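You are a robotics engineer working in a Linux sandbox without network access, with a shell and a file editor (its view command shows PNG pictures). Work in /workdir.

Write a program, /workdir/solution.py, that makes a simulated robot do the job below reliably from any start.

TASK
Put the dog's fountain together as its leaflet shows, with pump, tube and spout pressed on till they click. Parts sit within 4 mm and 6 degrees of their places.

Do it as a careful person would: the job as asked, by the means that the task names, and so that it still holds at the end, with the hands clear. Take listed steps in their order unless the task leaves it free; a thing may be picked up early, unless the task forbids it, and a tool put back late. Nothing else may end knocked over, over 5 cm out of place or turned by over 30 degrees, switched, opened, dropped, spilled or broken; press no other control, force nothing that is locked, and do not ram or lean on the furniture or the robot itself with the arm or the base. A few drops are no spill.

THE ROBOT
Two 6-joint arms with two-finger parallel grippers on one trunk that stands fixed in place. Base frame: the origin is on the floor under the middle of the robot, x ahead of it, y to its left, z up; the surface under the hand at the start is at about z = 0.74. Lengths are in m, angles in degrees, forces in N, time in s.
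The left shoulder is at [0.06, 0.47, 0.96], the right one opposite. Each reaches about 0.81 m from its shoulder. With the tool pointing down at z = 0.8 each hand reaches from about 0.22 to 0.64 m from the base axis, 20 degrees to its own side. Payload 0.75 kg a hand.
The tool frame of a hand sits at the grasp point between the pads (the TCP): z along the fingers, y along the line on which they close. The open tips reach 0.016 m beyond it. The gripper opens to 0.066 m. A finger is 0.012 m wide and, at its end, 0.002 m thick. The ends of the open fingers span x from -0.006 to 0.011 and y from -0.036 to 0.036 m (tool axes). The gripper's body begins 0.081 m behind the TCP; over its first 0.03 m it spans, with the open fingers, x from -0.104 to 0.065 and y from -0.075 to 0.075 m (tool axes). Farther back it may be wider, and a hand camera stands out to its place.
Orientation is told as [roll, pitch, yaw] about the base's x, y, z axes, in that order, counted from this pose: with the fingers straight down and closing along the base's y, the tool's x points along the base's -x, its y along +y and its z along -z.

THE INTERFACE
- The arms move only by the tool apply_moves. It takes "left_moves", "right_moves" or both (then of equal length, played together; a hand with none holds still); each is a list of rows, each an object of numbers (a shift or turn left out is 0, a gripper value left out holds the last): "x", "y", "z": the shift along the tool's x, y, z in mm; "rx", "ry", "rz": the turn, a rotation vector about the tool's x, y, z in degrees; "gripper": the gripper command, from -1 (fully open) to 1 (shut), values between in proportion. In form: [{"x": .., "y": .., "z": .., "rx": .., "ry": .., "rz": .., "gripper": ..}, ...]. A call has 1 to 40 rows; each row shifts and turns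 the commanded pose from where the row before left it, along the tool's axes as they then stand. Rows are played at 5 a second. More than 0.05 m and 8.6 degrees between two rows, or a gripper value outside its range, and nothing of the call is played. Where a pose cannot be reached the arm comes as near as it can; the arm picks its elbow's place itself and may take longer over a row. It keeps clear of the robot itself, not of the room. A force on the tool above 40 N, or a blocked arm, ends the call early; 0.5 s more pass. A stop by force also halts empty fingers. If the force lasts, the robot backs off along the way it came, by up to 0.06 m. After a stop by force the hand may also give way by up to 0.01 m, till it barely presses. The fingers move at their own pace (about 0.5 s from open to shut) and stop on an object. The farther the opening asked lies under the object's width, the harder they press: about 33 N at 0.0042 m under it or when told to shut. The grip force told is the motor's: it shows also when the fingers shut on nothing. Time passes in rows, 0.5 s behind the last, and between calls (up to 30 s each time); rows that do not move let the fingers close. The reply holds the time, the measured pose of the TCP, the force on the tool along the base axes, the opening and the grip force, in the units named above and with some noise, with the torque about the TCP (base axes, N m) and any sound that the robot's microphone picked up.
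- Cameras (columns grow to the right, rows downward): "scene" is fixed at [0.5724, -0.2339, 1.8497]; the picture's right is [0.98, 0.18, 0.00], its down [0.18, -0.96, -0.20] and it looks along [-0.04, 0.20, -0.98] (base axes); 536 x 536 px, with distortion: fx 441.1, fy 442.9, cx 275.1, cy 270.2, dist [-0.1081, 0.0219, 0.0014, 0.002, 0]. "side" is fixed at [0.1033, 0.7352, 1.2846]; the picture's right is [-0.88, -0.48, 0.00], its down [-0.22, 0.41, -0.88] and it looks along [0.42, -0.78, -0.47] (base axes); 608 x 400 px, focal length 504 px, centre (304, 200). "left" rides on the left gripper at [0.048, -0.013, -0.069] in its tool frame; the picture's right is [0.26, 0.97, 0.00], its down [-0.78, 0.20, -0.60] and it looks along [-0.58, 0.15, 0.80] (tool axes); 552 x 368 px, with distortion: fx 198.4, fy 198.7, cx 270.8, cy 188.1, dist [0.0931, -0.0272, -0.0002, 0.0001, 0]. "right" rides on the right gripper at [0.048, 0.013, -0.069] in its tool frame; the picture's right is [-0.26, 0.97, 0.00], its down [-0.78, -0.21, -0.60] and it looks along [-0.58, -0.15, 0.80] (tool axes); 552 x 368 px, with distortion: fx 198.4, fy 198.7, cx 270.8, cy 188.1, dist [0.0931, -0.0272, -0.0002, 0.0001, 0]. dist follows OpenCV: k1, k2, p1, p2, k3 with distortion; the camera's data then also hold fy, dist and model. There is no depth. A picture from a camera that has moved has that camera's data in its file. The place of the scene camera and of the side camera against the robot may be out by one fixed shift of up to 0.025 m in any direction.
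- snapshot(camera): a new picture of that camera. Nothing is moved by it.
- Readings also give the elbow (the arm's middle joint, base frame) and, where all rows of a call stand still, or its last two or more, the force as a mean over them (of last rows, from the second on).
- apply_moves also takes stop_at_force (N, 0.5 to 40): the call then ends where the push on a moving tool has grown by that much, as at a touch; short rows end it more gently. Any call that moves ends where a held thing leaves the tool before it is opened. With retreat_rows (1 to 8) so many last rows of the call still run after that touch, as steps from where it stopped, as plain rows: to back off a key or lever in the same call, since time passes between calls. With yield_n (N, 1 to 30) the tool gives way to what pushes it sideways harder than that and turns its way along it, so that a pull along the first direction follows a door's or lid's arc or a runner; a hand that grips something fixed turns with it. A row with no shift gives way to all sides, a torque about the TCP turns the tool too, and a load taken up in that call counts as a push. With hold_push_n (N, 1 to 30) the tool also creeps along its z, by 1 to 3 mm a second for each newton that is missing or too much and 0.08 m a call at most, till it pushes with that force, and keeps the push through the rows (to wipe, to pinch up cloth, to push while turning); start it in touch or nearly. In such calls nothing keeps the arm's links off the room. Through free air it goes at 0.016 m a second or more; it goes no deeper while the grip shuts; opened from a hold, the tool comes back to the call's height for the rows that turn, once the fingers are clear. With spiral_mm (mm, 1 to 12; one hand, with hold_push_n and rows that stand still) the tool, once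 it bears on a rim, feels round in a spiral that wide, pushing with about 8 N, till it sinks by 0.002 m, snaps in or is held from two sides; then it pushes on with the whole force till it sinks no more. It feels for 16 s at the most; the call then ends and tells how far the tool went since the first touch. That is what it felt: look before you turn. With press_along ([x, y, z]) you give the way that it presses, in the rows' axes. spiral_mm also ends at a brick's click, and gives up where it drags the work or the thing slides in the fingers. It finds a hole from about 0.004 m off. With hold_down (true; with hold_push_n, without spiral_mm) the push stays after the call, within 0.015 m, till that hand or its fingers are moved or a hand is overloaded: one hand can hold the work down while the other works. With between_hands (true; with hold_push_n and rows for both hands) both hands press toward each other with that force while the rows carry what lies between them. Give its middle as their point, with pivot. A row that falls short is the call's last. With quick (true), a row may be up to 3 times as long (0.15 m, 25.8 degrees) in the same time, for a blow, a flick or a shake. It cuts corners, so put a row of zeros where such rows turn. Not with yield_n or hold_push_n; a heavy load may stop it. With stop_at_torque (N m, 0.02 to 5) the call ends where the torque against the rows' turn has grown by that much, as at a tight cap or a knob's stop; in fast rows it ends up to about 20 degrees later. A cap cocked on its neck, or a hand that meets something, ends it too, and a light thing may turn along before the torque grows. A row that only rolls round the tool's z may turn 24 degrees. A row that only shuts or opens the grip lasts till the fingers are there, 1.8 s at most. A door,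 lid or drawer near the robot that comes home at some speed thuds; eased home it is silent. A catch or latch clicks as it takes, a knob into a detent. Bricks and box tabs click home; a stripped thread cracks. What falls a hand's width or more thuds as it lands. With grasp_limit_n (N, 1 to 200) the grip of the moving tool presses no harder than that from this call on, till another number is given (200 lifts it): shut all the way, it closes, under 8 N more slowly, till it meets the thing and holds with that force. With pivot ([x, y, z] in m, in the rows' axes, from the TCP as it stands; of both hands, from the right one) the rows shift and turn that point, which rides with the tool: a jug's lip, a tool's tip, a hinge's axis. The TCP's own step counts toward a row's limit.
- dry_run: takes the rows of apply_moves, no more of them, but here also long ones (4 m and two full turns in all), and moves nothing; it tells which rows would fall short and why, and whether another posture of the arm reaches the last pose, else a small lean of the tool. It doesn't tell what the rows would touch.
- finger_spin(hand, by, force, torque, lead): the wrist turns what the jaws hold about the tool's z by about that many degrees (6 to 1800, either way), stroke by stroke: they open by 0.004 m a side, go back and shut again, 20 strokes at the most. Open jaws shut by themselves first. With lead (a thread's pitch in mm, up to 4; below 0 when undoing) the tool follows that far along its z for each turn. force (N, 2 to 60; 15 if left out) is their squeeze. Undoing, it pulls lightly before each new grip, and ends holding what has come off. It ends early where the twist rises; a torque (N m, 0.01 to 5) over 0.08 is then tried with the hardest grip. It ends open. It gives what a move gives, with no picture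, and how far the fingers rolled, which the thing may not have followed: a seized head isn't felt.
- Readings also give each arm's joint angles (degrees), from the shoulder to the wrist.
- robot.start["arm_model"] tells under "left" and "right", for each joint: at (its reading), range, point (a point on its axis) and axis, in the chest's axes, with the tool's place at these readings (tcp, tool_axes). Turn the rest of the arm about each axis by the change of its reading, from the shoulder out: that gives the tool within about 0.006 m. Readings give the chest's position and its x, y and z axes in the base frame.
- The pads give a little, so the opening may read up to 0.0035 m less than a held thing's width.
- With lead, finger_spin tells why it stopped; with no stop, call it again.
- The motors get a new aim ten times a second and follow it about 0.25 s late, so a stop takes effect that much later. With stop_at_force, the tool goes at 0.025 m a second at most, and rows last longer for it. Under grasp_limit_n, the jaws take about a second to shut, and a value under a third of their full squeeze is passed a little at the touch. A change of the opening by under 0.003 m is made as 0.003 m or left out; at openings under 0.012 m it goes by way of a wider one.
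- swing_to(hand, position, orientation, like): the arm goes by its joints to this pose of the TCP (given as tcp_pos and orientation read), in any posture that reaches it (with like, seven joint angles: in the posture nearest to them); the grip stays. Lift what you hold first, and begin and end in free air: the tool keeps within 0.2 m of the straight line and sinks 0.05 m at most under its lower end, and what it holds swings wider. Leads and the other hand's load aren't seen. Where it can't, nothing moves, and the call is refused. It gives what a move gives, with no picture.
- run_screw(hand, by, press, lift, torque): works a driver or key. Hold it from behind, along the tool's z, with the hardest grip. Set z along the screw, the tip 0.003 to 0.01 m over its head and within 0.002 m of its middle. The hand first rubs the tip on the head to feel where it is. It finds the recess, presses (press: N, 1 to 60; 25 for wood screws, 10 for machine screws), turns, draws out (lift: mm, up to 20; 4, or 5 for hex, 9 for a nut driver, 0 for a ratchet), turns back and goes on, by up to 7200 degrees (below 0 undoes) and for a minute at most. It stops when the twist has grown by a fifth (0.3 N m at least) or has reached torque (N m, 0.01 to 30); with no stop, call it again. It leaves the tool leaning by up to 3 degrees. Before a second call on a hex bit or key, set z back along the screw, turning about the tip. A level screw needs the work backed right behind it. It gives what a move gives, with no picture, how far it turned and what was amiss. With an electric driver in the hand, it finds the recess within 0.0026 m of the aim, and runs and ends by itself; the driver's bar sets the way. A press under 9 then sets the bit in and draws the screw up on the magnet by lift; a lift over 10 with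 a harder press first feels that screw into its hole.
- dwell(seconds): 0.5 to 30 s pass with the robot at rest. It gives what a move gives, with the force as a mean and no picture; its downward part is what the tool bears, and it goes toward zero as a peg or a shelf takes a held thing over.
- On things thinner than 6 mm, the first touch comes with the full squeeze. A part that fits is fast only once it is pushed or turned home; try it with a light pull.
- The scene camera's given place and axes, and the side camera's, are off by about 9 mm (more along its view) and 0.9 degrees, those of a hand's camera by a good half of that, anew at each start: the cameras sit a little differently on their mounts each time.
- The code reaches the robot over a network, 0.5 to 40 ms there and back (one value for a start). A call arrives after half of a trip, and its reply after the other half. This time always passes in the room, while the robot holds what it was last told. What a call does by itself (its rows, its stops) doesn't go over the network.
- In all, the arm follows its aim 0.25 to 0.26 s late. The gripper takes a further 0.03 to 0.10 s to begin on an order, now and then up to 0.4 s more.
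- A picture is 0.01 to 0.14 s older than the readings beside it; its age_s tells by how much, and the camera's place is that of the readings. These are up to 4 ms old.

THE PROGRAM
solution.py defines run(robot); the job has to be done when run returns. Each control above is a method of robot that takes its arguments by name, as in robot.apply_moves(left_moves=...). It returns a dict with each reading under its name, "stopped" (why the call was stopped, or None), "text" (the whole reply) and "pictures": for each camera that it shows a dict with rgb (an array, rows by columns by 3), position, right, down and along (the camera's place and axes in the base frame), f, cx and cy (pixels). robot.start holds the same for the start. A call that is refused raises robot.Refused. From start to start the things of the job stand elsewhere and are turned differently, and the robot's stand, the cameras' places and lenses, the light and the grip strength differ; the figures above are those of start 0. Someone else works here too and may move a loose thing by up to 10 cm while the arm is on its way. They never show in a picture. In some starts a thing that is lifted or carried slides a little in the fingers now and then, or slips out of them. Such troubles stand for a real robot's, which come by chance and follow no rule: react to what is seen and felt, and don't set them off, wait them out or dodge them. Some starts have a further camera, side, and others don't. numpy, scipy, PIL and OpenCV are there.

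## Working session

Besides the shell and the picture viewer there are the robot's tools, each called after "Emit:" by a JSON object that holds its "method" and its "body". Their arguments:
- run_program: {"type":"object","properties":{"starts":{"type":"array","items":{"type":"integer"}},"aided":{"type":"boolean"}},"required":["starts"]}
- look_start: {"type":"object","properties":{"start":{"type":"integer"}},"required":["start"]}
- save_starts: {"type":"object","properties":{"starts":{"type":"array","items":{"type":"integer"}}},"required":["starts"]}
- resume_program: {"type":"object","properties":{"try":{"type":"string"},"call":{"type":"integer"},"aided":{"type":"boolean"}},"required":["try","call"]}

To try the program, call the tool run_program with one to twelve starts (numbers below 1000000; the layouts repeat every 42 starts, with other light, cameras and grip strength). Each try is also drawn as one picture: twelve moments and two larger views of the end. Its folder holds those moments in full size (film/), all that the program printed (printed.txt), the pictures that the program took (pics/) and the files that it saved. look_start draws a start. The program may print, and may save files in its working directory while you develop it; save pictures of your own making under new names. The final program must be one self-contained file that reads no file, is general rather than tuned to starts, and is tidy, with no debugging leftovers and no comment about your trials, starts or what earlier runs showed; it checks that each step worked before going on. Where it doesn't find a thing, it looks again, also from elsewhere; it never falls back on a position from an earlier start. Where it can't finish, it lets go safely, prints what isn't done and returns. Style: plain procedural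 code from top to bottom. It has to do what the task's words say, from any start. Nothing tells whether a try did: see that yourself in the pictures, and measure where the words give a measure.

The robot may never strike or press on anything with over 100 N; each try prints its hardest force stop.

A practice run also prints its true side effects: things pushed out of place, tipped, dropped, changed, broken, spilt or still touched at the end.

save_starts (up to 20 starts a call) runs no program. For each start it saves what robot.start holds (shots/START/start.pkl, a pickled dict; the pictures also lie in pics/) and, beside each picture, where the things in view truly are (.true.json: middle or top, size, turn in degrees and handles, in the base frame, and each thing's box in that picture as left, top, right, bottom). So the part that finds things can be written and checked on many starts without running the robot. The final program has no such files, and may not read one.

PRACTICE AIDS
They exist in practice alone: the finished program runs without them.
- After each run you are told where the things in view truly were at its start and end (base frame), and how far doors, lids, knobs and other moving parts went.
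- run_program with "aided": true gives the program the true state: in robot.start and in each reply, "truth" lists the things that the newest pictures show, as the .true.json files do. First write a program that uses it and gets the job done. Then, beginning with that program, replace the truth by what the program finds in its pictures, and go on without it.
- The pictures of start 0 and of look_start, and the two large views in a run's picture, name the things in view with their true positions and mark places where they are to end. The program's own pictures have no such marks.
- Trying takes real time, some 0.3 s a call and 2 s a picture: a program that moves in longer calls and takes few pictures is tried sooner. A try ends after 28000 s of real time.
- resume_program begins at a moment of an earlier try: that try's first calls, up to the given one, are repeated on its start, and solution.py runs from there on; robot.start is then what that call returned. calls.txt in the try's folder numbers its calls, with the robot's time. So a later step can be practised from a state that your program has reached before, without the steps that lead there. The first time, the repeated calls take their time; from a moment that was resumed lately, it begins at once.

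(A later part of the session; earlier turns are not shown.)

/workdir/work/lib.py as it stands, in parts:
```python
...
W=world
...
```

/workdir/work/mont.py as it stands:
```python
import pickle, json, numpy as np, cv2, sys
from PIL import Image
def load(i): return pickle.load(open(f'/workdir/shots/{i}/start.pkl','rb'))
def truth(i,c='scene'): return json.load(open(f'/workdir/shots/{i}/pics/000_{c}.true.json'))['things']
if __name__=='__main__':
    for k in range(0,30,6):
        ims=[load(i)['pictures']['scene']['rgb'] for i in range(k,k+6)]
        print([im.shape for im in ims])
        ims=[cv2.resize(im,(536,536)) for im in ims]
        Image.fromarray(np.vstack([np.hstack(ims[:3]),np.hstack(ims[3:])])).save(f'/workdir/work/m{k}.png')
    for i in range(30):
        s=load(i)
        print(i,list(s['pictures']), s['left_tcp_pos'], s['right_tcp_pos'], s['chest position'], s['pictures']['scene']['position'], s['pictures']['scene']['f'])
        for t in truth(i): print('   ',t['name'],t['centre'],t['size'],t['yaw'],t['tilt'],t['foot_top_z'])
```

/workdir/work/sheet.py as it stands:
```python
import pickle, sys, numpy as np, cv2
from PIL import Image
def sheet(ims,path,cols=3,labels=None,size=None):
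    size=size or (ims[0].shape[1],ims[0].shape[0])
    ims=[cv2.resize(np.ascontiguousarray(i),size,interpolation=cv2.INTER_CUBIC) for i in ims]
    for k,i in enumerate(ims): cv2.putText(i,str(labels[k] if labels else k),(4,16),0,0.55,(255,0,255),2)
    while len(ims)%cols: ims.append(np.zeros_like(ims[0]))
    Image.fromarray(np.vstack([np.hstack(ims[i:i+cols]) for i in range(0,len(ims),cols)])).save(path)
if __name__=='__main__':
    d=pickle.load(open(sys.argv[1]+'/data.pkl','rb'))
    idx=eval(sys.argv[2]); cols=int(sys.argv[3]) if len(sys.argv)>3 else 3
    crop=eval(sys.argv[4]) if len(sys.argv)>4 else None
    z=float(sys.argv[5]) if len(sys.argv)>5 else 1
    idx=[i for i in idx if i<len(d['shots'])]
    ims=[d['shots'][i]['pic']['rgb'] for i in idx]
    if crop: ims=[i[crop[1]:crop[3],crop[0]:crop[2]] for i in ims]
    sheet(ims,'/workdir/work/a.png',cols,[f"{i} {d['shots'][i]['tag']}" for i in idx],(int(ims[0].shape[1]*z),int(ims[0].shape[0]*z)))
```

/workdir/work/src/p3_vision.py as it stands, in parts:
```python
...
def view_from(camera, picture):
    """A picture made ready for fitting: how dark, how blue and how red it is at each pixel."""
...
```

```bash
cd /workdir/work; cat src/p2_shapes.py src/p3_vision.py
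```

```text
# ---------------------------------------------------------------- the shapes of the parts

CELL, RIM = 0.25 * MM, 45 * MM                       # grid and margin of the distance tables
ANY, DARK, BLUE = np.zeros(3), np.array([1.0, 0, 0]), np.array([0, 1.0, 0])


def lathe(profile, core=(0, 0), at=(0, 0)):
    """A profile swept round a rectangle, or round a point if the core is left out; all in mm.

    The profile lists radius and height, outward along the foot and back along the top. Letters mark the
    corners that show in pictures: o as the outline, in the part's own tone; s as an outline in any tone;
    w as the edge of a darker wall; h as the edge of a darker middle. A single corner is a mere marking.
    """
    corners = [item.split() for item in profile.split(",")]
    radius, height = np.array([corner[:2] for corner in corners], float).T * MM
    core = np.array(core) * MM
    count = int(np.clip(radius.max() / (2.5 * MM), 2, 9))
    bases, angles = [], []
    for quarter, signs in enumerate(([1, 1], [-1, 1], [-1, -1], [1, -1])):
        first, last = core * signs, core * [-signs[1], signs[0]]
        length = int(min(np.linalg.norm(last - first) / (6.5 * MM), 24))
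        bases += [first] * count + [first + (last - first) * (i + 0.5) / length for i in range(length)]
        angles += [quarter + (i + 0.5) / count for i in range(count)] + [quarter + 1] * length
    angles = np.array(angles) * np.pi / 2
    body = SimpleNamespace(radius=radius, height=height, core=core, at=np.array(at) * MM, table=None,
                           marks=["".join(corner[2:]) for corner in corners],
                           bases=np.c_[np.array(bases) + np.array(at) * MM, 0 * angles],
                           outward=np.c_[np.cos(angles), np.sin(angles), 0 * angles])
    if len(corners) > 1:
        solid = np.zeros((int((height.max() + 2 * RIM) / CELL), int((radius.max() + 2 * RIM) / CELL)), np.uint8)
        polygon = (np.c_[np.where(radius > 0, radius, -RIM), height] + RIM) / CELL
        cv2.fillPoly(solid, [np.round(polygon).astype(np.int32)], 1)
        body.table = CELL * (cv2.distanceTransform(1 - solid, cv2.DIST_L2, 5) - cv2.distanceTransform(solid, cv2.DIST_L2, 5))
    return body


def shape(tone, *bodies):
    """A part, with its origin in the middle of its foot."""
    main = bodies[0]
    return SimpleNamespace(tone=tone, bodies=bodies, core=main.core, radius=main.radius.max(), round=not main.core.any(),
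                           hull=np.concatenate(main.bases + main.radius.max() * main.outward + np.array([[[0, 0, 0]], [[0, 0, main.height.max()]]])),
                           half=main.core + main.radius.max(), height=max(body.height.max() for body in bodies))


SHAPES = {
    "basin": shape(BLUE, lathe("0 0, 13 0.5, 16.3 3, 16.6 73.3 ow, 15.7 74.6 o, 13.6 75, 12.6 74 w, 12.6 6, 0 6", (88.3, 58.3)),
                   lathe("20.4 6 w, 24.6 6 w, 24.3 10 w, 21.5 9.3 w"),
                   lathe("0 38, 1 38, 1 46, 0 46", (6, 40), (94, 0)), lathe("0 38, 1 38, 1 46, 0 46", (6, 40), (-94, 0))),
    "pump": shape(DARK, lathe("0 0, 19.9 0.6 o, 19.9 27.8 o, 18.1 29.7 o, 5.3 30 sw, 5.2 39 s, 4.3 39.7 s, 0 40")),
    "ring": shape(BLUE, lathe("20.8 1.5 o, 22 0, 26.5 0 o, 28.8 1.7 o, 28.8 19.8 o, 26.5 22 o, 22 22, 20.8 20.4 ow")),
    "tube": shape(ANY, lathe("5.7 0 h, 8 0 o, 8 76 ow, 5.7 75.6 h")),
    "tray": shape(ANY, lathe("0 0, 11 0, 10.9 17.9 ow, 8.5 17.8 w, 8.5 4.4, 0 4.4", (87, 57)),
                  lathe("9.4 4.4, 15 4.7 w, 14.6 23.9 w, 9.4 23.9 h"),
                  *[lathe("27.5 4.4, 30 4.4, 29.9 7.6 w, 27.8 7 w", at=(x, 0)) for x in (-56, 56)],
                  *[lathe("1.5 4.8 h", (0, 14.5), (x + 7 * i, 0)) for x in (-56, 56) for i in range(-2, 3)]),
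    "filter": shape(DARK, lathe("0 0, 25.9 0.5 o, 26 14.1 o, 0 14.4"), lathe("21.9 15.2 h")),
    "plate": shape(ANY, lathe("0 0, 9 0, 9 7, 16.2 6.9 o, 16.5 9.9 o, 0 10", (89.6, 59.6)),
                   lathe("10 10, 15.9 10.1 sw, 15.7 24.6 sw, 9.8 24.5 h"),
                   *[lathe("2.5 10 h", at=(x, 18 * i)) for x in (-85, 85) for i in range(-2, 3)]),
    "cap": shape(BLUE, lathe("8.3 0, 12.6 0 o, 12.6 10.3 o, 20.6 10.3 o, 20.9 20 o, 19.3 21.8 o, 12 25.3 o, 4 26.6 o, 0 26.6, 0 10, 8.3 10"),
                 lathe("3.4 26.7 h")),
    "board": shape(-BLUE, lathe("0 -10, 1 -10 o, 1 0 o, 0 0", (164, 429))),
    "peg": shape(ANY, lathe("0 0, 5.5 0, 5.5 8, 0 8")),
}


def distance_to(kind, points):
    """From points in a part's own frame to its surface; below zero inside."""
    nearest = np.full(points.shape[:-1], RIM)
    for body in SHAPES[kind].bodies:
        if body.table is not None:
            radius = np.hypot(np.maximum(np.abs(points[..., 0] - body.at[0]) - body.core[0], 0),
                              np.maximum(np.abs(points[..., 1] - body.at[1]) - body.core[1], 0))
            rows = np.clip((points[..., 2] + RIM) / CELL + 0.5, 0, body.table.shape[0] - 1).astype(int)
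            columns = np.minimum((radius + RIM) / CELL + 0.5, body.table.shape[1] - 1).astype(int)
            nearest = np.minimum(nearest, body.table[rows, columns])
    return nearest


def beyond_footprint(kind, pose, points):
    """How far points lie outside of an upright part, seen from above."""
    form = SHAPES[kind]
    over = np.abs((points[..., :2] - pose[:2, 3]) @ about_z(yaw_of(pose))[:2, :2]) - form.core
    return np.linalg.norm(np.maximum(over, 0), axis=-1) + np.minimum(over.max(-1), 0) - form.radius


def blocked(kind, points, eye, margin):
    """Which of the points a part hides from the eye, all in its own frame."""
    form = SHAPES[kind]
    rays = eye - points + 1e-9
    bounds = (np.array([np.r_[-form.half, 0] - margin, np.r_[form.half, form.height] + margin])[:, None] - points) / rays
    first, last = np.maximum(bounds.min(0).max(1), 0), np.minimum(bounds.max(0).min(1), 1)
    hidden = first < last
    if hidden.any():
        count = int(((last - first) * np.linalg.norm(rays, axis=1))[hidden].max() / (1.6 * MM)) + 2
        shares = np.linspace(first[hidden], last[hidden], count)[..., None]
        hidden[hidden] = distance_to(kind, points[hidden] + shares * rays[hidden]).min(0) < margin
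    return hidden


def edge_samples(points, tangents, sides, tone):
    """Rows of: a point, the edge's direction there, the side away from the tone, the tone."""
    return np.stack(np.broadcast_arrays(points, tangents, sides, tone), axis=1)


def edges_of(kind, eye):
    """Samples of the edges that a part shows to an eye, in its own frame."""
    form, up, samples = SHAPES[kind], np.array([0, 0, 1.0]), []
    for body in form.bodies:
        points = body.bases + body.radius[:, None, None] * body.outward + body.height[:, None, None] * up
        tangents = np.cross(up, body.outward)
        slopes = unit(np.c_[np.roll(body.height, -1) - body.height, body.radius - np.roll(body.radius, -1)])
        normals = slopes[:, :1, None] * body.outward + slopes[:, 1:, None] * up
        facing = np.sum(normals * unit(eye - points), axis=2)
        for i, marks in enumerate(body.marks):
            wall = i if abs(slopes[i, 0]) > abs(slopes[i - 1, 0]) else i - 1
            tone = form.tone if "o" in marks else ANY
            if "o" in marks or "s" in marks:
                samples.append(edge_samples(points[i], tangents, normals[i] + normals[i - 1], tone)[facing[i] * facing[i - 1] < 0])
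            if "w" in marks:
                away = points[i] - points[(i + 1) % len(points) if wall == i else wall]
                samples.append(edge_samples(points[i], tangents, unit(away), DARK)[facing[wall] > 0.25])
            if "h" in marks and (slopes[i, 1] + slopes[i - 1, 1] < 0) == (eye[2] < body.height[i]):
                samples.append(edge_samples(points[i], tangents, body.outward, DARK))
            if ("o" in marks or "s" in marks) and body.marks[(i + 1) % len(points)] and slopes[i, 0] > 0.1:
                # Where a side wall turns away from the eye.
                for j in np.flatnonzero(facing[i] * np.roll(facing[i], 1) < 0):
                    share = facing[i, j] / (facing[i, j] - facing[i, j - 1])
                    outward = unit(body.outward[j] * (1 - share) + body.outward[j - 1] * share)
                    first, last = body.bases[j] + body.radius[i:i + 2, None] * outward + body.height[i:i + 2, None] * up
                    count = int(np.linalg.norm(last - first) / (3.5 * MM)) + 1
                    line = first + (last - first) * (np.arange(count)[:, None] + 0.5) / count
                    samples.append(edge_samples(line, unit(last - first), slopes[i, 0] * outward + slopes[i, 1] * up, tone))
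    samples = np.concatenate(samples)
    return samples[~blocked(kind, samples[:, 0], eye, -0.6 * MM)]


# Cross sections of a finger in mm: z, x from and to, y from and to (counted from the face of its tip).
FINGER = np.array([(16, -3.3, 7.8, 0, 2), (-13, -11, 11, 1.9, 17), (-38, -18, 21, 3.5, 27.5), (-50, -22, 27, 4, 28),
                   (-62, -23, 26, 4.5, 27), (-76, -23, 22, 5, 26)]) * MM


def finger_corners(width):
    """By finger, cross section and corner, in the tool's frame."""
    z, x0, x1, y0, y1 = FINGER.T
    corners = np.array([[x0, y0, z], [x1, y0, z], [x1, y1, z], [x0, y1, z]]).transpose(2, 0, 1) + [0, width / 2, 0]
    return np.array([corners, corners * [1, -1, 1]])


def finger_edges(width):
    """Samples of the fingers' outline as their own camera sees it."""
    samples = []
    for corners, sign in zip(finger_corners(width), (1, -1)):
        for first, last, side, count in ((corners[0, 2], corners[1, 2], (1, sign, 0), 14), (corners[0, 0], corners[0, 1], (0, -sign, 0), 8),
                                         (corners[0, 0], corners[2, 0], (0, -sign, 0), 14)):
            line = first + (last - first) * np.linspace(0.1, 0.9, count)[:, None]
            samples.append(edge_samples(line, unit(last - first), np.array(side, float), DARK))
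    return np.concatenate(samples)
# ---------------------------------------------------------------- fitting shapes to pictures

SCATTER = np.random.default_rng(0).normal(size=(4000, 6)).clip(-3, 3) * 1.2


def project(view, points):
    """Pixels of points in the camera's frame."""
    k1, k2, p1, p2, k3 = view.distortion
    depth = np.maximum(points[..., 2], 1e-3)
    x, y = points[..., 0] / depth, points[..., 1] / depth
    r2 = np.minimum(x * x + y * y, 3.0)
    scale = 1 + r2 * (k1 + r2 * (k2 + r2 * k3))
    return np.stack([x * scale + 2 * p1 * x * y + p2 * (r2 + 2 * x * x),
                     y * scale + 2 * p2 * x * y + p1 * (r2 + 2 * y * y)], axis=-1) * view.focal + view.centre


def pixel_indices(view, pixels):
    rows, columns = view.covered.shape
    return (np.clip(pixels[..., 1] + 0.5, 0, rows - 1).astype(int), np.clip(pixels[..., 0] + 0.5, 0, columns - 1).astype(int))


def view_from(camera, picture):
    """A picture made ready for fitting: how dark, how blue and how red it is at each pixel."""
    rgb = cv2.GaussianBlur(picture["rgb"].astype(np.float32), (0, 0), 0.6)
    grey = rgb.mean(2)
    level = cv2.GaussianBlur(grey, (0, 0), 3) + 70
    tones = np.dstack([-grey, (rgb[..., 2] - rgb[..., :2].mean(2)) * 1.3, (rgb[..., 0] - rgb[..., 1]) * 0.7])
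    tones[..., 1:] *= (level / (grey + 70))[..., None]
    axes = squared(np.array([picture["right"], picture["down"], picture["along"]]).T)
    view = SimpleNamespace(camera=camera, rgb=rgb, tones=tones, level=level, given=pose_of(picture["position"], axes),
                           focal=np.array([picture["f"], picture.get("fy", picture["f"])]),
                           centre=np.array([picture["cx"], picture["cy"]]), distortion=picture.get("dist", np.zeros(5)),
                           grain=np.median(np.abs(tones[:, 2:] - tones[:, :-2]), axis=(0, 1)), slopes={}, q=None)
    if camera in HANDS:
        view.q, view.width = world.arms[camera].q.copy(), world.arms[camera].width
    cover(view, 3)
    return view


def cover(view, margin):
    """Mark the picture's border and the pixels that the hand's own fingers take up."""
    covered = np.zeros(view.level.shape, np.uint8)
    if view.camera in HANDS and margin:
        for corners in apply(inverse(mount(view.camera)), finger_corners(view.width)):
            for first, last in zip(corners[:-2], corners[1:]):
                pixels = project(view, np.linspace(first, last, 4).reshape(-1, 3)).clip(-3000, 3000)
                cv2.fillConvexPoly(covered, cv2.convexHull(np.round(pixels).astype(np.int32)), 1)
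        covered = cv2.dilate(covered, np.ones((2 * margin + 1, 2 * margin + 1), np.uint8))
    view.covered = np.pad(covered[3:-3, 3:-3], 3, constant_values=1) > 0


def trace(view, edges, pose):
    """Pixels and normals of edge samples, and how far each moves along its normal for a step of the pose."""
    points = apply(pose, edges[:, 0])
    pixels = project(view, points)
    rates = (project(view, points[:, None] + 1e-5 * pose[:3, :3].T) - pixels[:, None]) / 1e-5
    along, side = np.einsum("nki,nij->knj", edges[:, 1:3], rates)
    normals = unit(along[:, ::-1] * [1, -1])
    normals *= np.where(np.sum(normals * side, axis=1) < 0, -1, 1)[:, None]
    shifts = np.einsum("nij,nj->ni", rates, normals)
    return pixels, normals, np.hstack([shifts, np.cross(edges[:, 0], shifts)])


def strength(changes, tones):
    """How much a change of the tones across an edge looks as it should."""
    return np.where(tones.any(-1), -np.sum(changes * tones, axis=-1), np.linalg.norm(changes, axis=-1))


def nearest_edges(view, pixels, normals, tones, reach):
    """Offset along each normal to the best edge within reach, and how clear that edge is (0 to 1)."""
    offsets = np.arange(-reach - 1.5, reach + 1.6, 0.5)
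    lines = pixels[:, None] + offsets[:, None] * normals[:, None]
    sideways = 1.3 * normals[:, None, ::-1] * [1, -1]
    values = sum(cv2.remap(view.tones, (lines + side * sideways).astype(np.float32), None, cv2.INTER_LINEAR,
                           borderMode=cv2.BORDER_REPLICATE) for side in (-1, 0, 1)) / 3
    power, offsets = strength(values[:, 4:] - values[:, :-4], tones[:, None]), offsets[2:-2]
    peaks = np.zeros(power.shape, bool)
    peaks[:, 1:-1] = (power[:, 1:-1] >= power[:, 2:]) & (power[:, 1:-1] > power[:, :-2])
    best = np.clip(np.argmax(peaks * power * np.exp(-(offsets / reach) ** 2), axis=1), 1, len(offsets) - 2)
    each = np.arange(len(best))
    before, top, after = power[each, best - 1], power[each, best], power[each, best + 1]
    offset = offsets[best] + 0.25 * np.clip((before - after) / np.minimum(before - 2 * top + after, -1e-6), -1, 1)
    faint = 1.5 * strength(-view.grain * np.where(tones.any(1)[:, None], tones, 1), tones)
    faint = faint + 0.015 * view.level[pixel_indices(view, pixels)]
    free = ~view.covered[pixel_indices(view, pixels + offset[:, None] * normals)]
    return offset, peaks[each, best] * free * np.clip(top / faint - 0.8, 0, 1)


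def search(view, edges, pose, spread, keep):
    """Try many steps of a pose, scattered by their covariance. Returns the best few and their coarseness in pixels."""
    edges = edges[::len(edges) // 130 + 1]
    pixels, normals, rates = trace(view, edges, pose)
    doubt = np.sqrt(np.mean(np.sum(rates @ spread * rates, axis=1)))
    blur = 1 if doubt < 9 else 2 if doubt < 18 else 4
    if blur not in view.slopes:
        smooth = cv2.GaussianBlur(view.tones, (0, 0), blur)
        view.slopes[blur] = np.stack(np.gradient(smooth, axis=(1, 0)), axis=-1) * (blur / view.level * ~view.covered)[..., None, None]
    steps = SCATTER[:int(np.clip(60 * (doubt / blur) ** 2, 60, len(SCATTER)))] @ np.linalg.cholesky(spread).T
    steps[0] = 0
    points = edges[:, 0] + steps[:, None, :3] + np.cross(steps[:, None, 3:], edges[:, 0])
    slopes = view.slopes[blur][pixel_indices(view, project(view, apply(pose, points)))]
    across = strength(np.einsum("cntk,nk->cnt", slopes, normals), edges[:, 3])
    along = np.abs(strength(np.einsum("cntk,nk->cnt", slopes, normals[:, ::-1] * [1, -1]), edges[:, 3]))
    scores = np.mean((np.maximum(across, 0) - 0.5 * along) / (np.abs(across) + along + 0.025), axis=1)
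    found = []
    for _ in range(keep):
        best = np.argmax(scores)
        found.append((scores[best], pose @ pose_from(steps[best])))
        scores[np.mean(np.abs((steps - steps[best]) @ rates.T), axis=1) < 1.5 * blur] = -1
    return [item for item in found if item[0] > max(0, 0.6 * found[0][0])], blur


def refine(view, edges, pose, guess, spread, blur):
    """Draw a pose onto the edges in the picture. Returns it with the share and the number of the samples
    that match, and with the information that the edges hold about it."""
    prior = np.linalg.inv(spread)
    for reach in [reach for reach in (10, 7, 5, 3.5, 2.5, 2, 2) if reach <= 2 + 2 * blur]:
        pixels, normals, rates = trace(view, edges, pose)
        offsets, clear = nearest_edges(view, pixels, normals, edges[:, 3], reach)
        drift, step = step_from(inverse(guess) @ pose), np.zeros(6)
        for scale in (0.6, 0.4, 0.3, 0.3):
            weights = clear / (1 + ((offsets - rates @ step) / (scale * reach)) ** 2) ** 2
            information = rates.T * weights @ rates
            step = np.linalg.solve(information + prior, rates.T @ (weights * offsets) - prior @ drift)
        pose = pose @ pose_from(step)
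    matched = np.sum(clear * np.exp(-(offsets - rates @ step) ** 2))
    shown = np.sum(~view.covered[pixel_indices(view, pixels)])
    return SimpleNamespace(pose=pose, guess=guess, share=matched / (shown + 4), matched=matched, information=information)


def match(view, edges_at, guesses, spread, keep=3):
    """The best fit near any of the guessed poses in the camera's frame, or None if too little would show."""
    starts, fits = [], []
    for guess in guesses:
        edges = edges_at(guess)
        if np.sum(~view.covered[pixel_indices(view, project(view, apply(guess, edges[:, 0])))]) >= 12:
            found, blur = search(view, edges, guess, spread, 3)
            starts += [(score, pose, guess, edges, blur) for score, pose in found]
    for _, pose, guess, edges, blur in sorted(starts, key=lambda start: -start[0])[:keep]:
        fit = refine(view, edges, pose, guess, 4 * spread, blur)
        if gap_between(fit.pose, guess)[0] > 4 * MM and len(edges := edges_at(fit.pose)) >= 12:
            fit = refine(view, edges, fit.pose, guess, 4 * spread, 1)
        fits.append(fit)
    return max(fits, key=lambda fit: fit.share * fit.matched ** 0.3, default=None)
```

```bash
cd /workdir/work; cat src/p4_estimate.py src/p5_find.py src/p6_travel.py; cat lib.py; cat ../solution.py
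```

```text
# ---------------------------------------------------------------- what is where
#
# A stay is a thing at rest in one place: in the room, on the basin or in a hand. A sighting is its pose
# in one picture. All sightings together give the stays' poses and the errors of arms and cameras.

BOARD_TOP = 0.750
ARM_DOUBT = np.r_[np.array([1.2, 0.6, 0.6, 3, 3, 3]) * DEG,   # joints
                  np.array([7, 7, 3]) * MM,                   # shoulder's place
                  [4.5 * MM] * 3, [0.4 * DEG] * 3]            # camera on its mount
SCENE_DOUBT = np.r_[[18 * MM] * 3, [1.0 * DEG] * 3]
CAMERA_COLUMNS = {"left": np.arange(15), "right": np.arange(15, 30), "scene": np.arange(30, 36)}


def doubt(across, height, tilt, yaw):
    """Standard deviations of a pose, from mm and degrees."""
    return np.array([across * MM, across * MM, height * MM, tilt * DEG, tilt * DEG, yaw * DEG])


def mount(hand):
    """The hand's camera in the tool's frame."""
    return world.arms[hand].mount @ pose_from(world.arms[hand].error[9:])


def camera_pose(view):
    if view.camera in HANDS:
        return tool_pose(view.camera, view.q) @ mount(view.camera)
    return view.given @ pose_from(world.scene_error)


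def kind_of(name):
    return name.split()[-1]


def new_stay(name, pose, deviation, base=None):
    """From now on the thing is taken to be here; the pose is given in the frame of its base."""
    stay = SimpleNamespace(name=name, kind=kind_of(name), pose=pose, guess=pose, deviation=deviation, base=base,
                           columns=36 + 6 * len(world.stays) + np.arange(6))
    world.stays.append(stay)
    world.parts[name] = stay
    world.spread = np.pad(world.spread, (0, 6))
    world.spread[stay.columns, stay.columns] = deviation ** 2
    return stay


def place_of(name):
    stay = world.parts[name]
    if stay.base is None:
        return stay.pose
    return (tool_pose(stay.base) if stay.base in HANDS else place_of(stay.base)) @ stay.pose


def predict(view, stay, carrier):
    """A stay's pose in a camera's frame, and its rates of change with the unknowns in the given columns."""
    hand, columns = view.camera, [CAMERA_COLUMNS[view.camera]]
    if hand in HANDS and (stay is None or stay.base == hand):
        pose = inverse(mount(hand)) @ (np.eye(4) if stay is None else stay.pose)
        rates = [np.zeros((6, 9)), -adjoint(inverse(pose))]
    else:
        place = stay.pose if carrier is None else carrier.pose @ stay.pose
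        pose, rates = inverse(camera_pose(view)) @ place, []
        if hand in HANDS:
            moves = np.hstack([jacobian(hand, view.q, np.zeros(3)), np.eye(6, 3)])
            rates.append(-adjoint(inverse(place)) @ moves)
        rates.append(-adjoint(inverse(pose)))
    if stay is not None:
        rates.append(np.eye(6))
        columns.append(stay.columns)
    if carrier is not None:
        rates.append(adjoint(inverse(stay.pose)))
        columns.append(carrier.columns)
    return pose, np.hstack(rates), np.concatenate(columns)


def carrier_of(stay):
    return world.parts.get(stay.base)


def record(view, stay, fit):
    """Keep a sighting, trusted no further than the shapes and the arm's model deserve."""
    size = SHAPES[stay.kind].half.min() if stay else 0.03
    ray = inverse(fit.pose)[:3, 3]
    noise = np.diag(np.r_[[0.3 * MM if view.camera in HANDS else 1.5 * MM] * 3, [0.1 * DEG + 0.3 * MM / size] * 3] ** 2)
    noise[:3, :3] += np.outer(ray, ray) * ((0.3 * MM + 0.2 * np.linalg.norm(ray) / view.focal[0]) / size) ** 2
    information = np.linalg.solve(np.eye(6) + fit.information @ noise, fit.information)
    world.sightings.append(SimpleNamespace(view=SimpleNamespace(camera=view.camera, q=view.q, given=view.given), stay=stay,
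                                           carrier=stay and carrier_of(stay), pose=fit.pose, information=information))


def solve(rounds=3):
    """Least squares over all sightings; one that disagrees with the rest counts for less."""
    for number in range(rounds):
        errors = [world.arms[hand].error for hand in HANDS] + [world.scene_error]
        weights = np.concatenate([ARM_DOUBT, ARM_DOUBT, SCENE_DOUBT] + [stay.deviation for stay in world.stays]) ** -2
        pull = -weights * np.concatenate(errors + [step_from(inverse(stay.guess) @ stay.pose) for stay in world.stays])
        normal = np.diag(weights)
        for sighting in world.sightings:
            pose, rates, columns = predict(sighting.view, sighting.stay, sighting.carrier)
            miss = step_from(inverse(pose) @ sighting.pose)
            fresh = not hasattr(sighting, "trust")
            sighting.trust = 1 if fresh else 1 / (1 + miss @ sighting.information @ miss / 20)
            weighted = sighting.trust * rates.T @ sighting.information
            normal[np.ix_(columns, columns)] += weighted @ rates
            pull[columns] += weighted @ miss
        step = np.linalg.solve(normal, pull)
        for error, columns in zip(errors, CAMERA_COLUMNS.values()):
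            error += step[columns]
        for stay in world.stays:
            stay.pose = stay.pose @ pose_from(step[stay.columns])
    world.spread = np.linalg.inv(normal)


def shown_edges(view, name, pose):
    """The edges of a thing at this pose in the camera's frame that no other thing hides."""
    eye = inverse(pose)[:3, 3]
    edges = edges_of(kind_of(name), eye)
    edges = edges[apply(pose, edges[:, 0])[:, 2] > 0.015]
    for other, stay in world.parts.items():
        if other not in (name, "board", "peg"):
            frame = inverse(place_of(other)) @ camera_pose(view) @ pose
            edges = edges[~blocked(stay.kind, apply(frame, edges[:, 0]), apply(frame, eye), 0.5 * MM)]
    return edges


def sight(view, name, slack=doubt(0.7, 0.7, 0.4, 0.4)):
    """Look for a thing near where it should be; returns the fit if it is there."""
    stay = world.parts[name]
    guess, rates, columns = predict(view, stay, carrier_of(stay))
    spread = rates @ world.spread[np.ix_(columns, columns)] @ rates.T
    if SHAPES[stay.kind].round:
        spread[5] = spread[:, 5] = 0
    fit = match(view, lambda pose: shown_edges(view, name, pose), [guess], spread + np.diag(slack ** 2))
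    if fit:
        miss = step_from(inverse(guess) @ fit.pose)
        fit.surprise = miss @ np.linalg.solve(np.eye(6) + fit.information @ (spread + np.diag(doubt(0.7, 1, 1, 0.5) ** 2)), fit.information) @ miss
    return fit if fit and fit.share > 0.45 else None


def sight_fingers(view):
    """The fingers show where the camera sits on the hand."""
    guess, rates, columns = predict(view, None, None)
    spread = rates @ world.spread[np.ix_(columns, columns)] @ rates.T + np.diag(doubt(0.3, 0.3, 0.2, 0.2) ** 2)
    cover(view, 0)
    fit = match(view, lambda pose: finger_edges(view.width), [guess], spread)
    if fit and fit.share > 0.6:
        record(view, None, fit)
        solve()
    view.slopes.clear()
    cover(view, 3)
    return fit


def start_knowledge(start):
    world.arms = {hand: SimpleNamespace(error=np.zeros(15), trim=np.zeros((2, 6)), forward=np.ones(6, bool)) for hand in HANDS}
    world.scene_error, world.clicks = np.zeros(6), 0
    world.parts, world.stays, world.sightings = {}, [], []
    world.spread = np.diag(np.r_[ARM_DOUBT, ARM_DOUBT, SCENE_DOUBT] ** 2)
    take_readings(start)
    for hand, arm in world.arms.items():
        picture = start["pictures"][hand]
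        axes = squared(np.array([picture["right"], picture["down"], picture["along"]]).T)
        arm.mount = inverse(tool_pose(hand)) @ pose_of(picture["position"], axes)
# ---------------------------------------------------------------- finding things

PARTS = ("basin", "tray", "plate", "first filter", "second filter", "pump", "ring", "cap", "tube")
GROUND = np.stack(np.meshgrid(np.arange(0.17, 0.72, 0.002), np.arange(-0.76, 0.66, 0.002), indexing="ij"), axis=-1)
# What stands out from above: its tone, its radius and its height.
SPOTS = {"basin": [(BLUE, 0.07, 0.05)], "tray": [(DARK, 0.009, 0.02)], "plate": [(DARK, 0.009, 0.02)],
         "filter": [(DARK, 0.026, 0.012)], "pump": [(DARK, 0.02, 0.02)], "ring": [(BLUE, 0.03, 0.015)],
         "cap": [(BLUE, 0.02, 0.018)], "tube": [(DARK, 0.005, 0.075), (BLUE, 0.01, 0.05)]}
# How a round part lies when it has fallen over: its tilt and the height of its middle.
FALLEN = {"tube": (90 * DEG, 0.008), "pump": (90 * DEG, 0.02), "cap": (53 * DEG, 0.018), "ring": (90 * DEG, 0.029)}


def top_view(view, height):
    """The tones as seen from straight above at this height, and where the picture has any."""
    points = apply(inverse(camera_pose(view)), np.dstack([GROUND, np.full(GROUND.shape[:2], BOARD_TOP + height)]))
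    pixels = project(view, points)
    shown = ~view.covered[pixel_indices(view, pixels)] & (np.linalg.norm(points[..., :2], axis=-1) < 1.5 * points[..., 2])
    return cv2.remap(view.tones, pixels.astype(np.float32), None, cv2.INTER_LINEAR, borderMode=cv2.BORDER_REPLICATE), shown


def find_board(view):
    tones, shown = top_view(view, 0)
    bright = shown & (tones[..., 0] < 0.55 * np.percentile(tones[shown][:, 0], 20))
    yellow = np.clip(128 + 200 * tones[..., 1] / np.minimum(tones[..., 0], -1), 108, 255).astype(np.uint8)
    limit = cv2.threshold(yellow[bright], 0, 255, cv2.THRESH_OTSU)[0]
    beige = cv2.morphologyEx((bright & (yellow > limit)).astype(np.uint8), cv2.MORPH_OPEN, np.ones((5, 5), np.uint8))
    cover_of_board = cv2.boxFilter(beige.astype(np.float32), -1, (430, 165), borderType=cv2.BORDER_CONSTANT)
    middle = GROUND[np.unravel_index(np.argmax(cover_of_board), beige.shape)]
    guesses = [pose_of([middle[0], middle[1] + y, BOARD_TOP], about_z(yaw * DEG)) for y in (-0.04, 0, 0.04) for yaw in (-4, 0, 4)]
    return settle_on(view, "board", guesses, doubt(15, 1, 0.1, 2), 0.2)


def resting(kind, pose):
    """What to expect of a loose part that is seen at this pose: its pose and the doubt about it."""
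    if kind == "board" or tilt_of(pose) < 25 * DEG and beyond_footprint("board", place_of("board"), pose[:3, 3]) < -8 * MM:
        return pose_of([pose[0, 3], pose[1, 3], BOARD_TOP], about_z(yaw_of(pose))), doubt(6, 0.3, 0.2, 3)
    return pose, doubt(7, 7, 10, 3)


def settle_on(view, name, guesses, deviation, least):
    """Take the best fit near the guesses for the thing's place, if enough of its edges match."""
    camera = camera_pose(view)
    fit = match(view, lambda pose: shown_edges(view, name, pose), [inverse(camera) @ guess for guess in guesses],
                np.diag(deviation ** 2), keep=8)
    if fit is None or fit.share < least:
        return None
    record(view, new_stay(name, *resting(kind_of(name), camera @ fit.pose)), fit)
    solve()
    return fit


def spots(view, name):
    """Places where something stands out as this part would, and where no other part is."""
    free = beyond_footprint("board", place_of("board"), GROUND) < 0.09
    for other, stay in world.parts.items():
        if other not in (name, "board", "peg") and stay.base is None and tilt_of(stay.pose) < 30 * DEG:
            free &= beyond_footprint(stay.kind, stay.pose, GROUND) > 4 * MM
    for tone, radius, height in SPOTS[kind_of(name)]:
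        tones, shown = top_view(view, height)
        channel = tones @ tone.astype(np.float32)
        contrast = cv2.GaussianBlur(channel, (0, 0), radius / 0.004) - cv2.GaussianBlur(channel, (0, 0), radius / 0.002)
        peaks = free & shown & (contrast >= cv2.dilate(contrast, np.ones((int(radius / 0.002) + 5,) * 2, np.uint8)))
        yield from GROUND[peaks][np.argsort(-contrast[peaks])[:2 if name == "basin" else 8]]


def find(view, name):
    """Search the whole picture for a part: upright first, then fallen over."""
    kind = kind_of(name)
    form, places = SHAPES[kind], list(spots(view, name))
    yaws = [0] if form.round else np.arange(0, 180, 12) * DEG
    guesses = [pose_of([x, y, BOARD_TOP], about_z(yaw)) for x, y in places for yaw in yaws]
    fit = settle_on(view, name, guesses, doubt(9 if kind == "basin" else 4, 1.5, 0.5, 0.01 if form.round else 4), 0.45)
    if fit is None and kind in FALLEN:
        tilt, height = FALLEN[kind]
        guesses = [pose_of([x, y, BOARD_TOP + height], about_z(yaw * DEG) @ about_y(tilt)) @ pose_of([0, 0, -form.height / 2])
                   for x, y in places for yaw in range(0, 360, 20)]
        fit = settle_on(view, name, guesses, doubt(5, 8, 5, 0.01), 0.5)
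    return fit
# ---------------------------------------------------------------- getting about

def held_by(hand):
    return next((name for name, stay in world.parts.items() if stay.base == hand), None)


def corners_of(name):
    return apply(place_of(name), SHAPES[kind_of(name)].hull)


def safe_height(hand):
    """The height of the TCP from which hand and load pass over everything."""
    load = held_by(hand)
    top = max([BOARD_TOP + SHAPES["tube"].height] + [corners_of(name)[:, 2].max() for name in world.parts if name != load])
    hang = tool_pose(hand)[2, 3] - corners_of(load)[:, 2].min() if load else 0
    return top + max(hang, TIP) + 0.03


def rise(hand):
    now = tool_pose(hand)
    if now[2, 3] < safe_height(hand) - 8 * MM:
        glide(hand, raised(now, safe_height(hand) - now[2, 3]), 0.02)


def travel(hand, goal):
    """Up, across with the joints turning evenly, and down to the goal."""
    rise(hand)
    first, last = tool_pose(hand), within_reach(hand, raised(goal, max(0, safe_height(hand) - goal[2, 3])))
    start, end = world.arms[hand].q, joints_for(hand, last)
    count = int(max(gap_between(first, last)[0] / 0.035, np.abs(end - start).max() / (6 * DEG))) + 1
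    poses = []
    for share in np.arange(1, count + 1) / count:
        pose = tool_pose(hand, start + share * (end - start))
        poses.append(within_reach(hand, raised(pose, first[2, 3] + share * (last[2, 3] - first[2, 3]) - pose[2, 3])))
    follow(hand, poses)
    if last[2, 3] > goal[2, 3]:
        glide(hand, goal, 0.02)


def park(hand):
    """Out of the way of the other arm and of the scene camera."""
    heading = np.sign(SHOULDER[hand][1]) * 25 * DEG
    pose = pose_of(SHOULDER[hand] + about_z(heading) @ [0.25, 0, 0.02], hand_axes(heading))
    if gap_between(tool_pose(hand), pose)[0] > 0.06:
        travel(hand, pose)


def take_turn(hand):
    park(HANDS[1 - HANDS.index(hand)])


def viewpoint(hand, point, spin, lean, distance=0.24):
    """A pose from which the hand's camera sees a point clear of the fingers."""
    axes = hand_axes(bearing(hand, point) + spin * DEG, lean * DEG)
    pose = pose_of(point - axes @ (distance * unit(np.array([-0.22, 0, 1])) + mount(hand)[:3, 3]), axes)
    return within_reach(hand, raised(pose, max(0, safe_height(hand) + 0.01 - pose[2, 3])))


def distance_from(hand, point):
    return np.linalg.norm(np.asarray(point)[..., :2] - SHOULDER[hand][:2], axis=-1)
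# dev: load production sources into this namespace
import sys, pickle, glob, time, os
sys.path.insert(0,'/workdir/work')
for _f in sorted(glob.glob('/workdir/work/src/p*.py')): exec(compile(open(_f).read(),_f,'exec'))
np.set_printoptions(precision=1,suppress=True,linewidth=200)
from sheet import sheet
W=world
TRUE={'basin':'basin','pump':'pump','ring':'ring','tube':'tube','tray':'tray','filter':'carbon','plate':'plate','cap':'cap','board':'board'}
def true_pose(t):
    k=[k for k,v in TRUE.items() if v in t['name']]
    if not k: return None,None
    k=k[0]; p=np.array(t['centre'],float); p[2]=t['foot_top_z'][0] if k!='board' else .75
    if t['tilt'] and k!='board': p[2]=t['centre'][2]-SHAPES[k].height/2
    yaw=t['yaw']*DEG if SHAPES[k].core.any() else 0
    if k=='board': yaw=wrap(yaw+np.pi/2,np.pi)
    return k,pose_of(p,about_z(yaw))
def draw(view,items,z=2,gamma=.7):
    im=cv2.resize((255*(view.rgb/255.).clip(0,1)**gamma).astype(np.uint8),None,fx=z,fy=z,interpolation=cv2.INTER_CUBIC)
    for edges,pose,col in items:
        if not len(edges): continue
        px,n,_=trace(view,edges,pose); off,clear=nearest_edges(view,px,n,edges[:,3],2); cov=view.covered[pixel_indices(view,px)]
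        for (u,v),o,c,h in zip((px+.5)*z-.5,off,clear,cov):
            if not h: cv2.circle(im,(int(u*16),int(v*16)),int(7+4*z),col or ((0,255,0) if c>.5 and abs(o)<.8 else (255,0,0)),-1,cv2.LINE_AA,4)
    return im
def around(view,im,name,pose,z,size=235):
    f=SHAPES[kind_of(name)]; V=apply(pose,[0,0,f.height/2]); u,v=project(view,V)*z; r=int(z*view.focal[0]*(max(f.half.max(),f.height/2)*1.25+.008)/np.linalg.norm(V))
    return cv2.resize(cv2.getRectSubPix(im,(2*r,2*r),(float(u),float(v))),(size,size),interpolation=cv2.INTER_AREA)
import sys; sys.path.insert(0,'/workdir/work')
from lib import *
def run(robot):
    W.robot=robot; start_knowledge(robot.start); shots=[]; t0=time.time()
    def snap(c,tag):
        o=robot.snapshot(camera=c); shots.append(dict(cam=c,tag=tag,pic=o['pictures'][c],truth=o['truth'],q={h:W.arms[h].q.copy() for h in HANDS},w={h:W.arms[h].width for h in HANDS})); return o['truth']
    for h in HANDS: anchor(h,raised(tool_pose(h),0.01))
    for h in HANDS: park(h)
    T={k:P for k,P in map(true_pose,snap('scene','park')) if k}
    for h in HANDS:
        big=min(('tray','plate'),key=lambda k:distance_from(h,T[k][:3,3]))
        for k,spin,lean in ((big,0,15),(big,70,0),(big,-45,30),('basin',0,30),('tube',-20,10)):
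            p=T[k][:3,3] if k in T else T['board'][:3,3]
            travel(h,viewpoint(h,p,spin,lean)); snap(h,k)
        park(h)
    pickle.dump(shots,open('data.pkl','wb')); print(time.time()-t0)
```

```bash
cd /workdir/work; cat tfind.py; cat sheet.py; cat full_exp.py; python3 - <<'E'
import pickle
d=pickle.load(open('/workdir/runs/023_start1/data.pkl','rb'))
for s in d[:2]:
    print(s['cam'],s['tag'])
    for t in s['truth']: print('  ',t)
E
ls /workdir/runs | tail -20
```

```text
from lib import *
from mont import load,truth
import collections
shares=collections.defaultdict(list)
for n in eval(sys.argv[1]):
    s=load(n); start_knowledge(s); t0=time.time(); v=view_from('scene',s['pictures']['scene']); T=[true_pose(t) for t in truth(n)]
    f=find_board(v); res={'board':f}
    for name in PARTS: res[name]=find(v,name) if f else None
    off=np.median([place_of(nm)[:2,3]-[P for k,P in T if k==nm][0][:2,3] for nm in res if res[nm] and nm in [k for k,_ in T]],axis=0)
    txt=''
    for nm,f in res.items():
        C=[P for k,P in T if k==kind_of(nm)]
        if not f: txt+=f' {nm[:4]}:'+('MISS' if C else '-'); continue
        e=min([np.linalg.norm(place_of(nm)[:2,3]-off-P[:2,3]) for P in C] or [9])*1000
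        y=abs(wrap(yaw_of(place_of(nm))-yaw_of(C[0]),np.pi))/DEG if C and not SHAPES[kind_of(nm)].round else 0
        if e>9 or y>3: txt+=f' {nm[:4]}:BAD({f.share:.2f},{e:.0f},{y:.0f},t{tilt_of(place_of(nm))/DEG:.0f})'
        else: shares[kind_of(nm)].append(round(f.share,2))
    print(n,f'{time.time()-t0:.0f}s',txt)
for k,v in shares.items(): print(k,len(v),sorted(v)[:7],np.median(v))
import pickle, sys, numpy as np, cv2
from PIL import Image
def sheet(ims,path,cols=3,labels=None,size=None):
    size=size or (ims[0].shape[1],ims[0].shape[0])
    ims=[cv2.resize(np.ascontiguousarray(i),size,interpolation=cv2.INTER_CUBIC) for i in ims]
    for k,i in enumerate(ims): cv2.putText(i,str(labels[k] if labels else k),(4,16),0,0.55,(255,0,255),2)
    while len(ims)%cols: ims.append(np.zeros_like(ims[0]))
    Image.fromarray(np.vstack([np.hstack(ims[i:i+cols]) for i in range(0,len(ims),cols)])).save(path)
if __name__=='__main__':
    d=pickle.load(open(sys.argv[1]+'/data.pkl','rb'))
    idx=eval(sys.argv[2]); cols=int(sys.argv[3]) if len(sys.argv)>3 else 3
    crop=eval(sys.argv[4]) if len(sys.argv)>4 else None
    z=float(sys.argv[5]) if len(sys.argv)>5 else 1
    idx=[i for i in idx if i<len(d['shots'])]
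    ims=[d['shots'][i]['pic']['rgb'] for i in idx]
    if crop: ims=[i[crop[1]:crop[3],crop[0]:crop[2]] for i in ims]
    sheet(ims,'/workdir/work/a.png',cols,[f"{i} {d['shots'][i]['tag']}" for i in idx],(int(ims[0].shape[1]*z),int(ims[0].shape[0]*z)))
import sys; sys.path.insert(0,'/workdir/work')
from exp import *
pt=np.zeros(3)
def put(h,n,G,z0,forces,w,*names,pt=pt,hover=0.012):
    travel(h,raised(G,z0+hover),0.96); fine(h,raised(G,z0+hover),point=pt); snap(h,n); note(h,n); tell(n,*names); out(stretch(h,raised(G,z0+hover)))
    k=W.robot.n; z=lower(h,G,pt,z0,0.8*MM); out('   rest',z*1000,W.robot.n-k,W.arms[h].force); snap(h,n); tell(n)
    if forces: press(h,G,pt,forces); snap(h,n); tell(n)
    set_jaws(h,w); glide(h,raised(G,0.08)); snap(h,n); tell(n,*names)
F=range(6,40,3)
def run(robot):
    begin(robot,11)
    try:
        park('left'); park('right'); snap('scene')
        B=foot('basin'); h='left'; byaw=thing('basin')['yaw']
        pick(h,tool(h,foot('pump')+[0,0,0.025],18)); put(h,'pump',tool(h,B+[0,0,0.031],18),0.006,(),0.055)
        T=tool(h,B+about_z(byaw*DEG)@[0,0.073,0.07],12,az=byaw); pick(h,T,w=0.035); snap(h,'basin'); tell('basin')
        glide(h,raised(T,0.015),0.005); snap(h,'basin'); tell('basin'); note(h,'lifted')
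        T=shifted(T,[-0.02,0.068,0]); glide(h,raised(T,0.015),0.01); snap(h,'basin'); tell('basin'); glide(h,T,0.005); set_jaws(h,0.035); glide(h,raised(T,0.06)); snap(h,'basin'); tell('basin')
        B=foot('basin'); byaw=thing('basin')['yaw']; t=0
        T=tool(h,foot('pump')+[0,0,0.025],t); pick(h,T); snap(h,'pump'); tell('pump'); press(h,T,pt,F); set_jaws(h,0.055); glide(h,raised(T,0.08)); snap(h,'pump'); tell('pump','basin')
        T=tool(h,foot('ring')+[0,0,0.022],5); set_jaws(h,OPEN); travel(h,raised(T,0.03)); glide(h,T,0.01); fine(h,T); set_jaws(h,0.0525); note(h,'grip'); take_readings(W.robot.dwell(seconds=2)); note(h,'grip'); snap(h,'ring')
        put(h,'ring',tool(h,B+[0,0,0.033],5),0.025,(),OPEN)
        t=5
        T=tool(h,foot('tube')+[0,0,0.04],t); pick(h,T,w=0.05); snap(h,'tube'); tell('tube')
        put(h,'tube',tool(h,B+[0,0,0.076],t),0.011,F,0.04,'pump',pt=apply(inverse(T),foot('tube')))
        def turned(h,n,z,t):
            P=foot(n); need=wrap((byaw-thing(n)['yaw'])*DEG-bearing(h,B)+bearing(h,P),np.pi)/DEG
            pick(h,tool(h,P+[0,0,z],t,-need/2),w=0.05); snap(h,n); tell(n); return need/2
        s=turned(h,'tray',0.025,22)
        put(h,'tray',tool(h,B+[0,0,0.07],22,s),0.068,(),0.05,'tube','basin')
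        for k in (0,1):
            T=tool(h,foot("carbon",k)+[0,0,0.02],15 if k else 30); pick(h,T); snap(h,'carbon')
            P=B+about_z(byaw*DEG)@[0.056*(1-2*k),0,0.07]
            put(h,'carbon',tool(h,P,15 if k else 30,az=byaw-15),0.006,(),0.062,'tray',hover=0.025)
        park(h); h='right'
        s=turned(h,'plate',0.029,40)
        put(h,'plate',tool(h,B+[0,0,0.095],40,s),0.047,(),0.05,'tube','basin')
        T=tool(h,foot('cap')+[0,0,0.022],40); pick(h,T); snap(h,'cap'); tell('cap')
        put(h,'cap',tool(h,B+[0,0,0.122],40),0.013,F,0.06,'tube','basin',pt=apply(inverse(T),foot('cap')))
        park(h)
    finally: save()
scene park
   {'name': 'fountain basin', 'centre': [0.551, 0.023, 0.787], 'size': [0.21, 0.15, 0.075], 'yaw': -94.0, 'tilt': 0, 'foot_top_z': [0.75, 0.825]}
   {'name': 'foam ring', 'centre': [0.535, -0.191, 0.761], 'size': [0.058, 0.055, 0.022], 'yaw': 159.0, 'tilt': 0, 'foot_top_z': [0.75, 0.772]}
   {'name': 'filter tray', 'centre': [0.555, 0.233, 0.762], 'size': [0.196, 0.136, 0.024], 'yaw': -13.0, 'tilt': 0, 'foot_top_z': [0.75, 0.774]}
   {'name': 'carbon filter', 'centre': [0.394, 0.32, 0.757], 'size': [0.052, 0.052, 0.015], 'yaw': -143.0, 'tilt': 0, 'foot_top_z': [0.75, 0.765]}
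   {'name': 'carbon filter', 'centre': [0.393, 0.208, 0.757], 'size': [0.052, 0.052, 0.015], 'yaw': 16.0, 'tilt': 0, 'foot_top_z': [0.75, 0.765]}
   {'name': 'drinking plate', 'centre': [0.579, -0.374, 0.762], 'size': [0.212, 0.152, 0.025], 'yaw': -62.0, 'tilt': 0, 'foot_top_z': [0.75, 0.775]}
   {'name': 'water pump', 'centre': [0.376, 0.106, 0.77], 'size': [0.04, 0.04, 0.04], 'yaw': -132.0, 'tilt': 0, 'foot_top_z': [0.75, 0.79]}
   {'name': 'riser tube', 'centre': [0.38, -0.108, 0.788], 'size': [0.016, 0.016, 0.076], 'yaw': -91.0, 'tilt': 0, 'foot_top_z': [0.75, 0.826]}
   {'name': 'spout cap', 'centre': [0.357, -0.296, 0.763], 'size': [0.042, 0.042, 0.027], 'yaw': 141.0, 'tilt': 0, 'foot_top_z': [0.75, 0.777]}
   {'name': 'folded blue shorts', 'centre': [0.462, 0.745, 0.764], 'size': [0.317, 0.278, 0.016], 'yaw': -89.0, 'tilt': 0, 'foot_top_z': [0.756, 0.772]}
   {'name': 'folded grey shorts', 'centre': [0.454, 0.742, 0.748], 'size': [0.317, 0.278, 0.016], 'yaw': -91.0, 'tilt': 0, 'foot_top_z': [0.737, 0.758]}
left tray
   {'name': 'fountain basin', 'centre': [0.551, 0.023, 0.787], 'size': [0.21, 0.15, 0.075], 'yaw': -94.0, 'tilt': 0, 'foot_top_z': [0.75, 0.825]}
   {'name': 'foam ring', 'centre': [0.535, -0.191, 0.761], 'size': [0.058, 0.055, 0.022], 'yaw': 159.0, 'tilt': 0, 'foot_top_z': [0.75, 0.772]}
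   {'name': 'filter tray', 'centre': [0.555, 0.233, 0.762], 'size': [0.196, 0.136, 0.024], 'yaw': -13.0, 'tilt': 0, 'foot_top_z': [0.75, 0.774]}
   {'name': 'carbon filter', 'centre': [0.394, 0.32, 0.757], 'size': [0.052, 0.052, 0.015], 'yaw': -143.0, 'tilt': 0, 'foot_top_z': [0.75, 0.765]}
   {'name': 'carbon filter', 'centre': [0.393, 0.208, 0.757], 'size': [0.052, 0.052, 0.015], 'yaw': 16.0, 'tilt': 0, 'foot_top_z': [0.75, 0.765]}
   {'name': 'drinking plate', 'centre': [0.579, -0.374, 0.762], 'size': [0.212, 0.152, 0.025], 'yaw': -62.0, 'tilt': 0, 'foot_top_z': [0.75, 0.775]}
   {'name': 'water pump', 'centre': [0.376, 0.106, 0.77], 'size': [0.04, 0.04, 0.04], 'yaw': -132.0, 'tilt': 0, 'foot_top_z': [0.75, 0.79]}
   {'name': 'riser tube', 'centre': [0.38, -0.108, 0.788], 'size': [0.016, 0.016, 0.076], 'yaw': -91.0, 'tilt': 0, 'foot_top_z': [0.75, 0.826]}
   {'name': 'spout cap', 'centre': [0.357, -0.296, 0.763], 'size': [0.042, 0.042, 0.027], 'yaw': 141.0, 'tilt': 0, 'foot_top_z': [0.75, 0.777]}
   {'name': 'beige work board', 'centre': [0.481, -0.024, 0.749], 'size': [0.86, 0.33, 0.018], 'yaw': -91.0, 'tilt': 0, 'foot_top_z': [0.74, 0.758]}
   {'name': 'dog fountain leaflet', 'centre': [0.842, -0.023, 0.873], 'size': [0.42, 0.193, 0.265], 'yaw': -88.0, 'tilt': 0, 'foot_top_z': [0.74, 1.005]}
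015_start11
016_start11
017_start11
018_start11
019_start11
020_start11
021_start11
022_start11
023_start1
023_start13
023_start16
023_start17
023_start19
023_start2
023_start22
023_start27
023_start28
023_start6
023_start7
023_start9
```

View /workdir/start0/pics/000_scene.png

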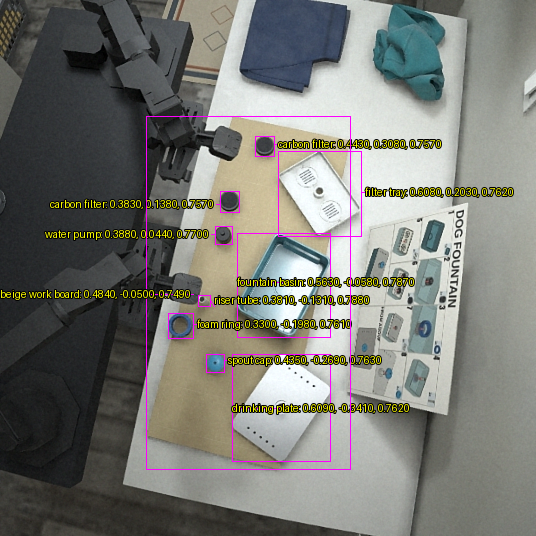

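```bash
cd /workdir/work; cat > d23.py <<'E'
from lib import *
from mont import load
N23=[1,2,6,7,9,13,16,17,19,22,27,28]
def data(n): return pickle.load(open(f'/workdir/runs/023_start{n}/data.pkl','rb'))
def view_of(s):
    for h in HANDS: W.arms[h].q=s['q'][h].copy(); W.arms[h].width=s['w'][h]
    return view_from(s['cam'],s['pic'])
E
python3 - <<'E'
from d23 import *
ims=[data(n)[0]['pic']['rgb'][60:500,100:440] for n in N23]
sheet(ims,'a.png',4,N23)
E
```

```text
(no output)
```

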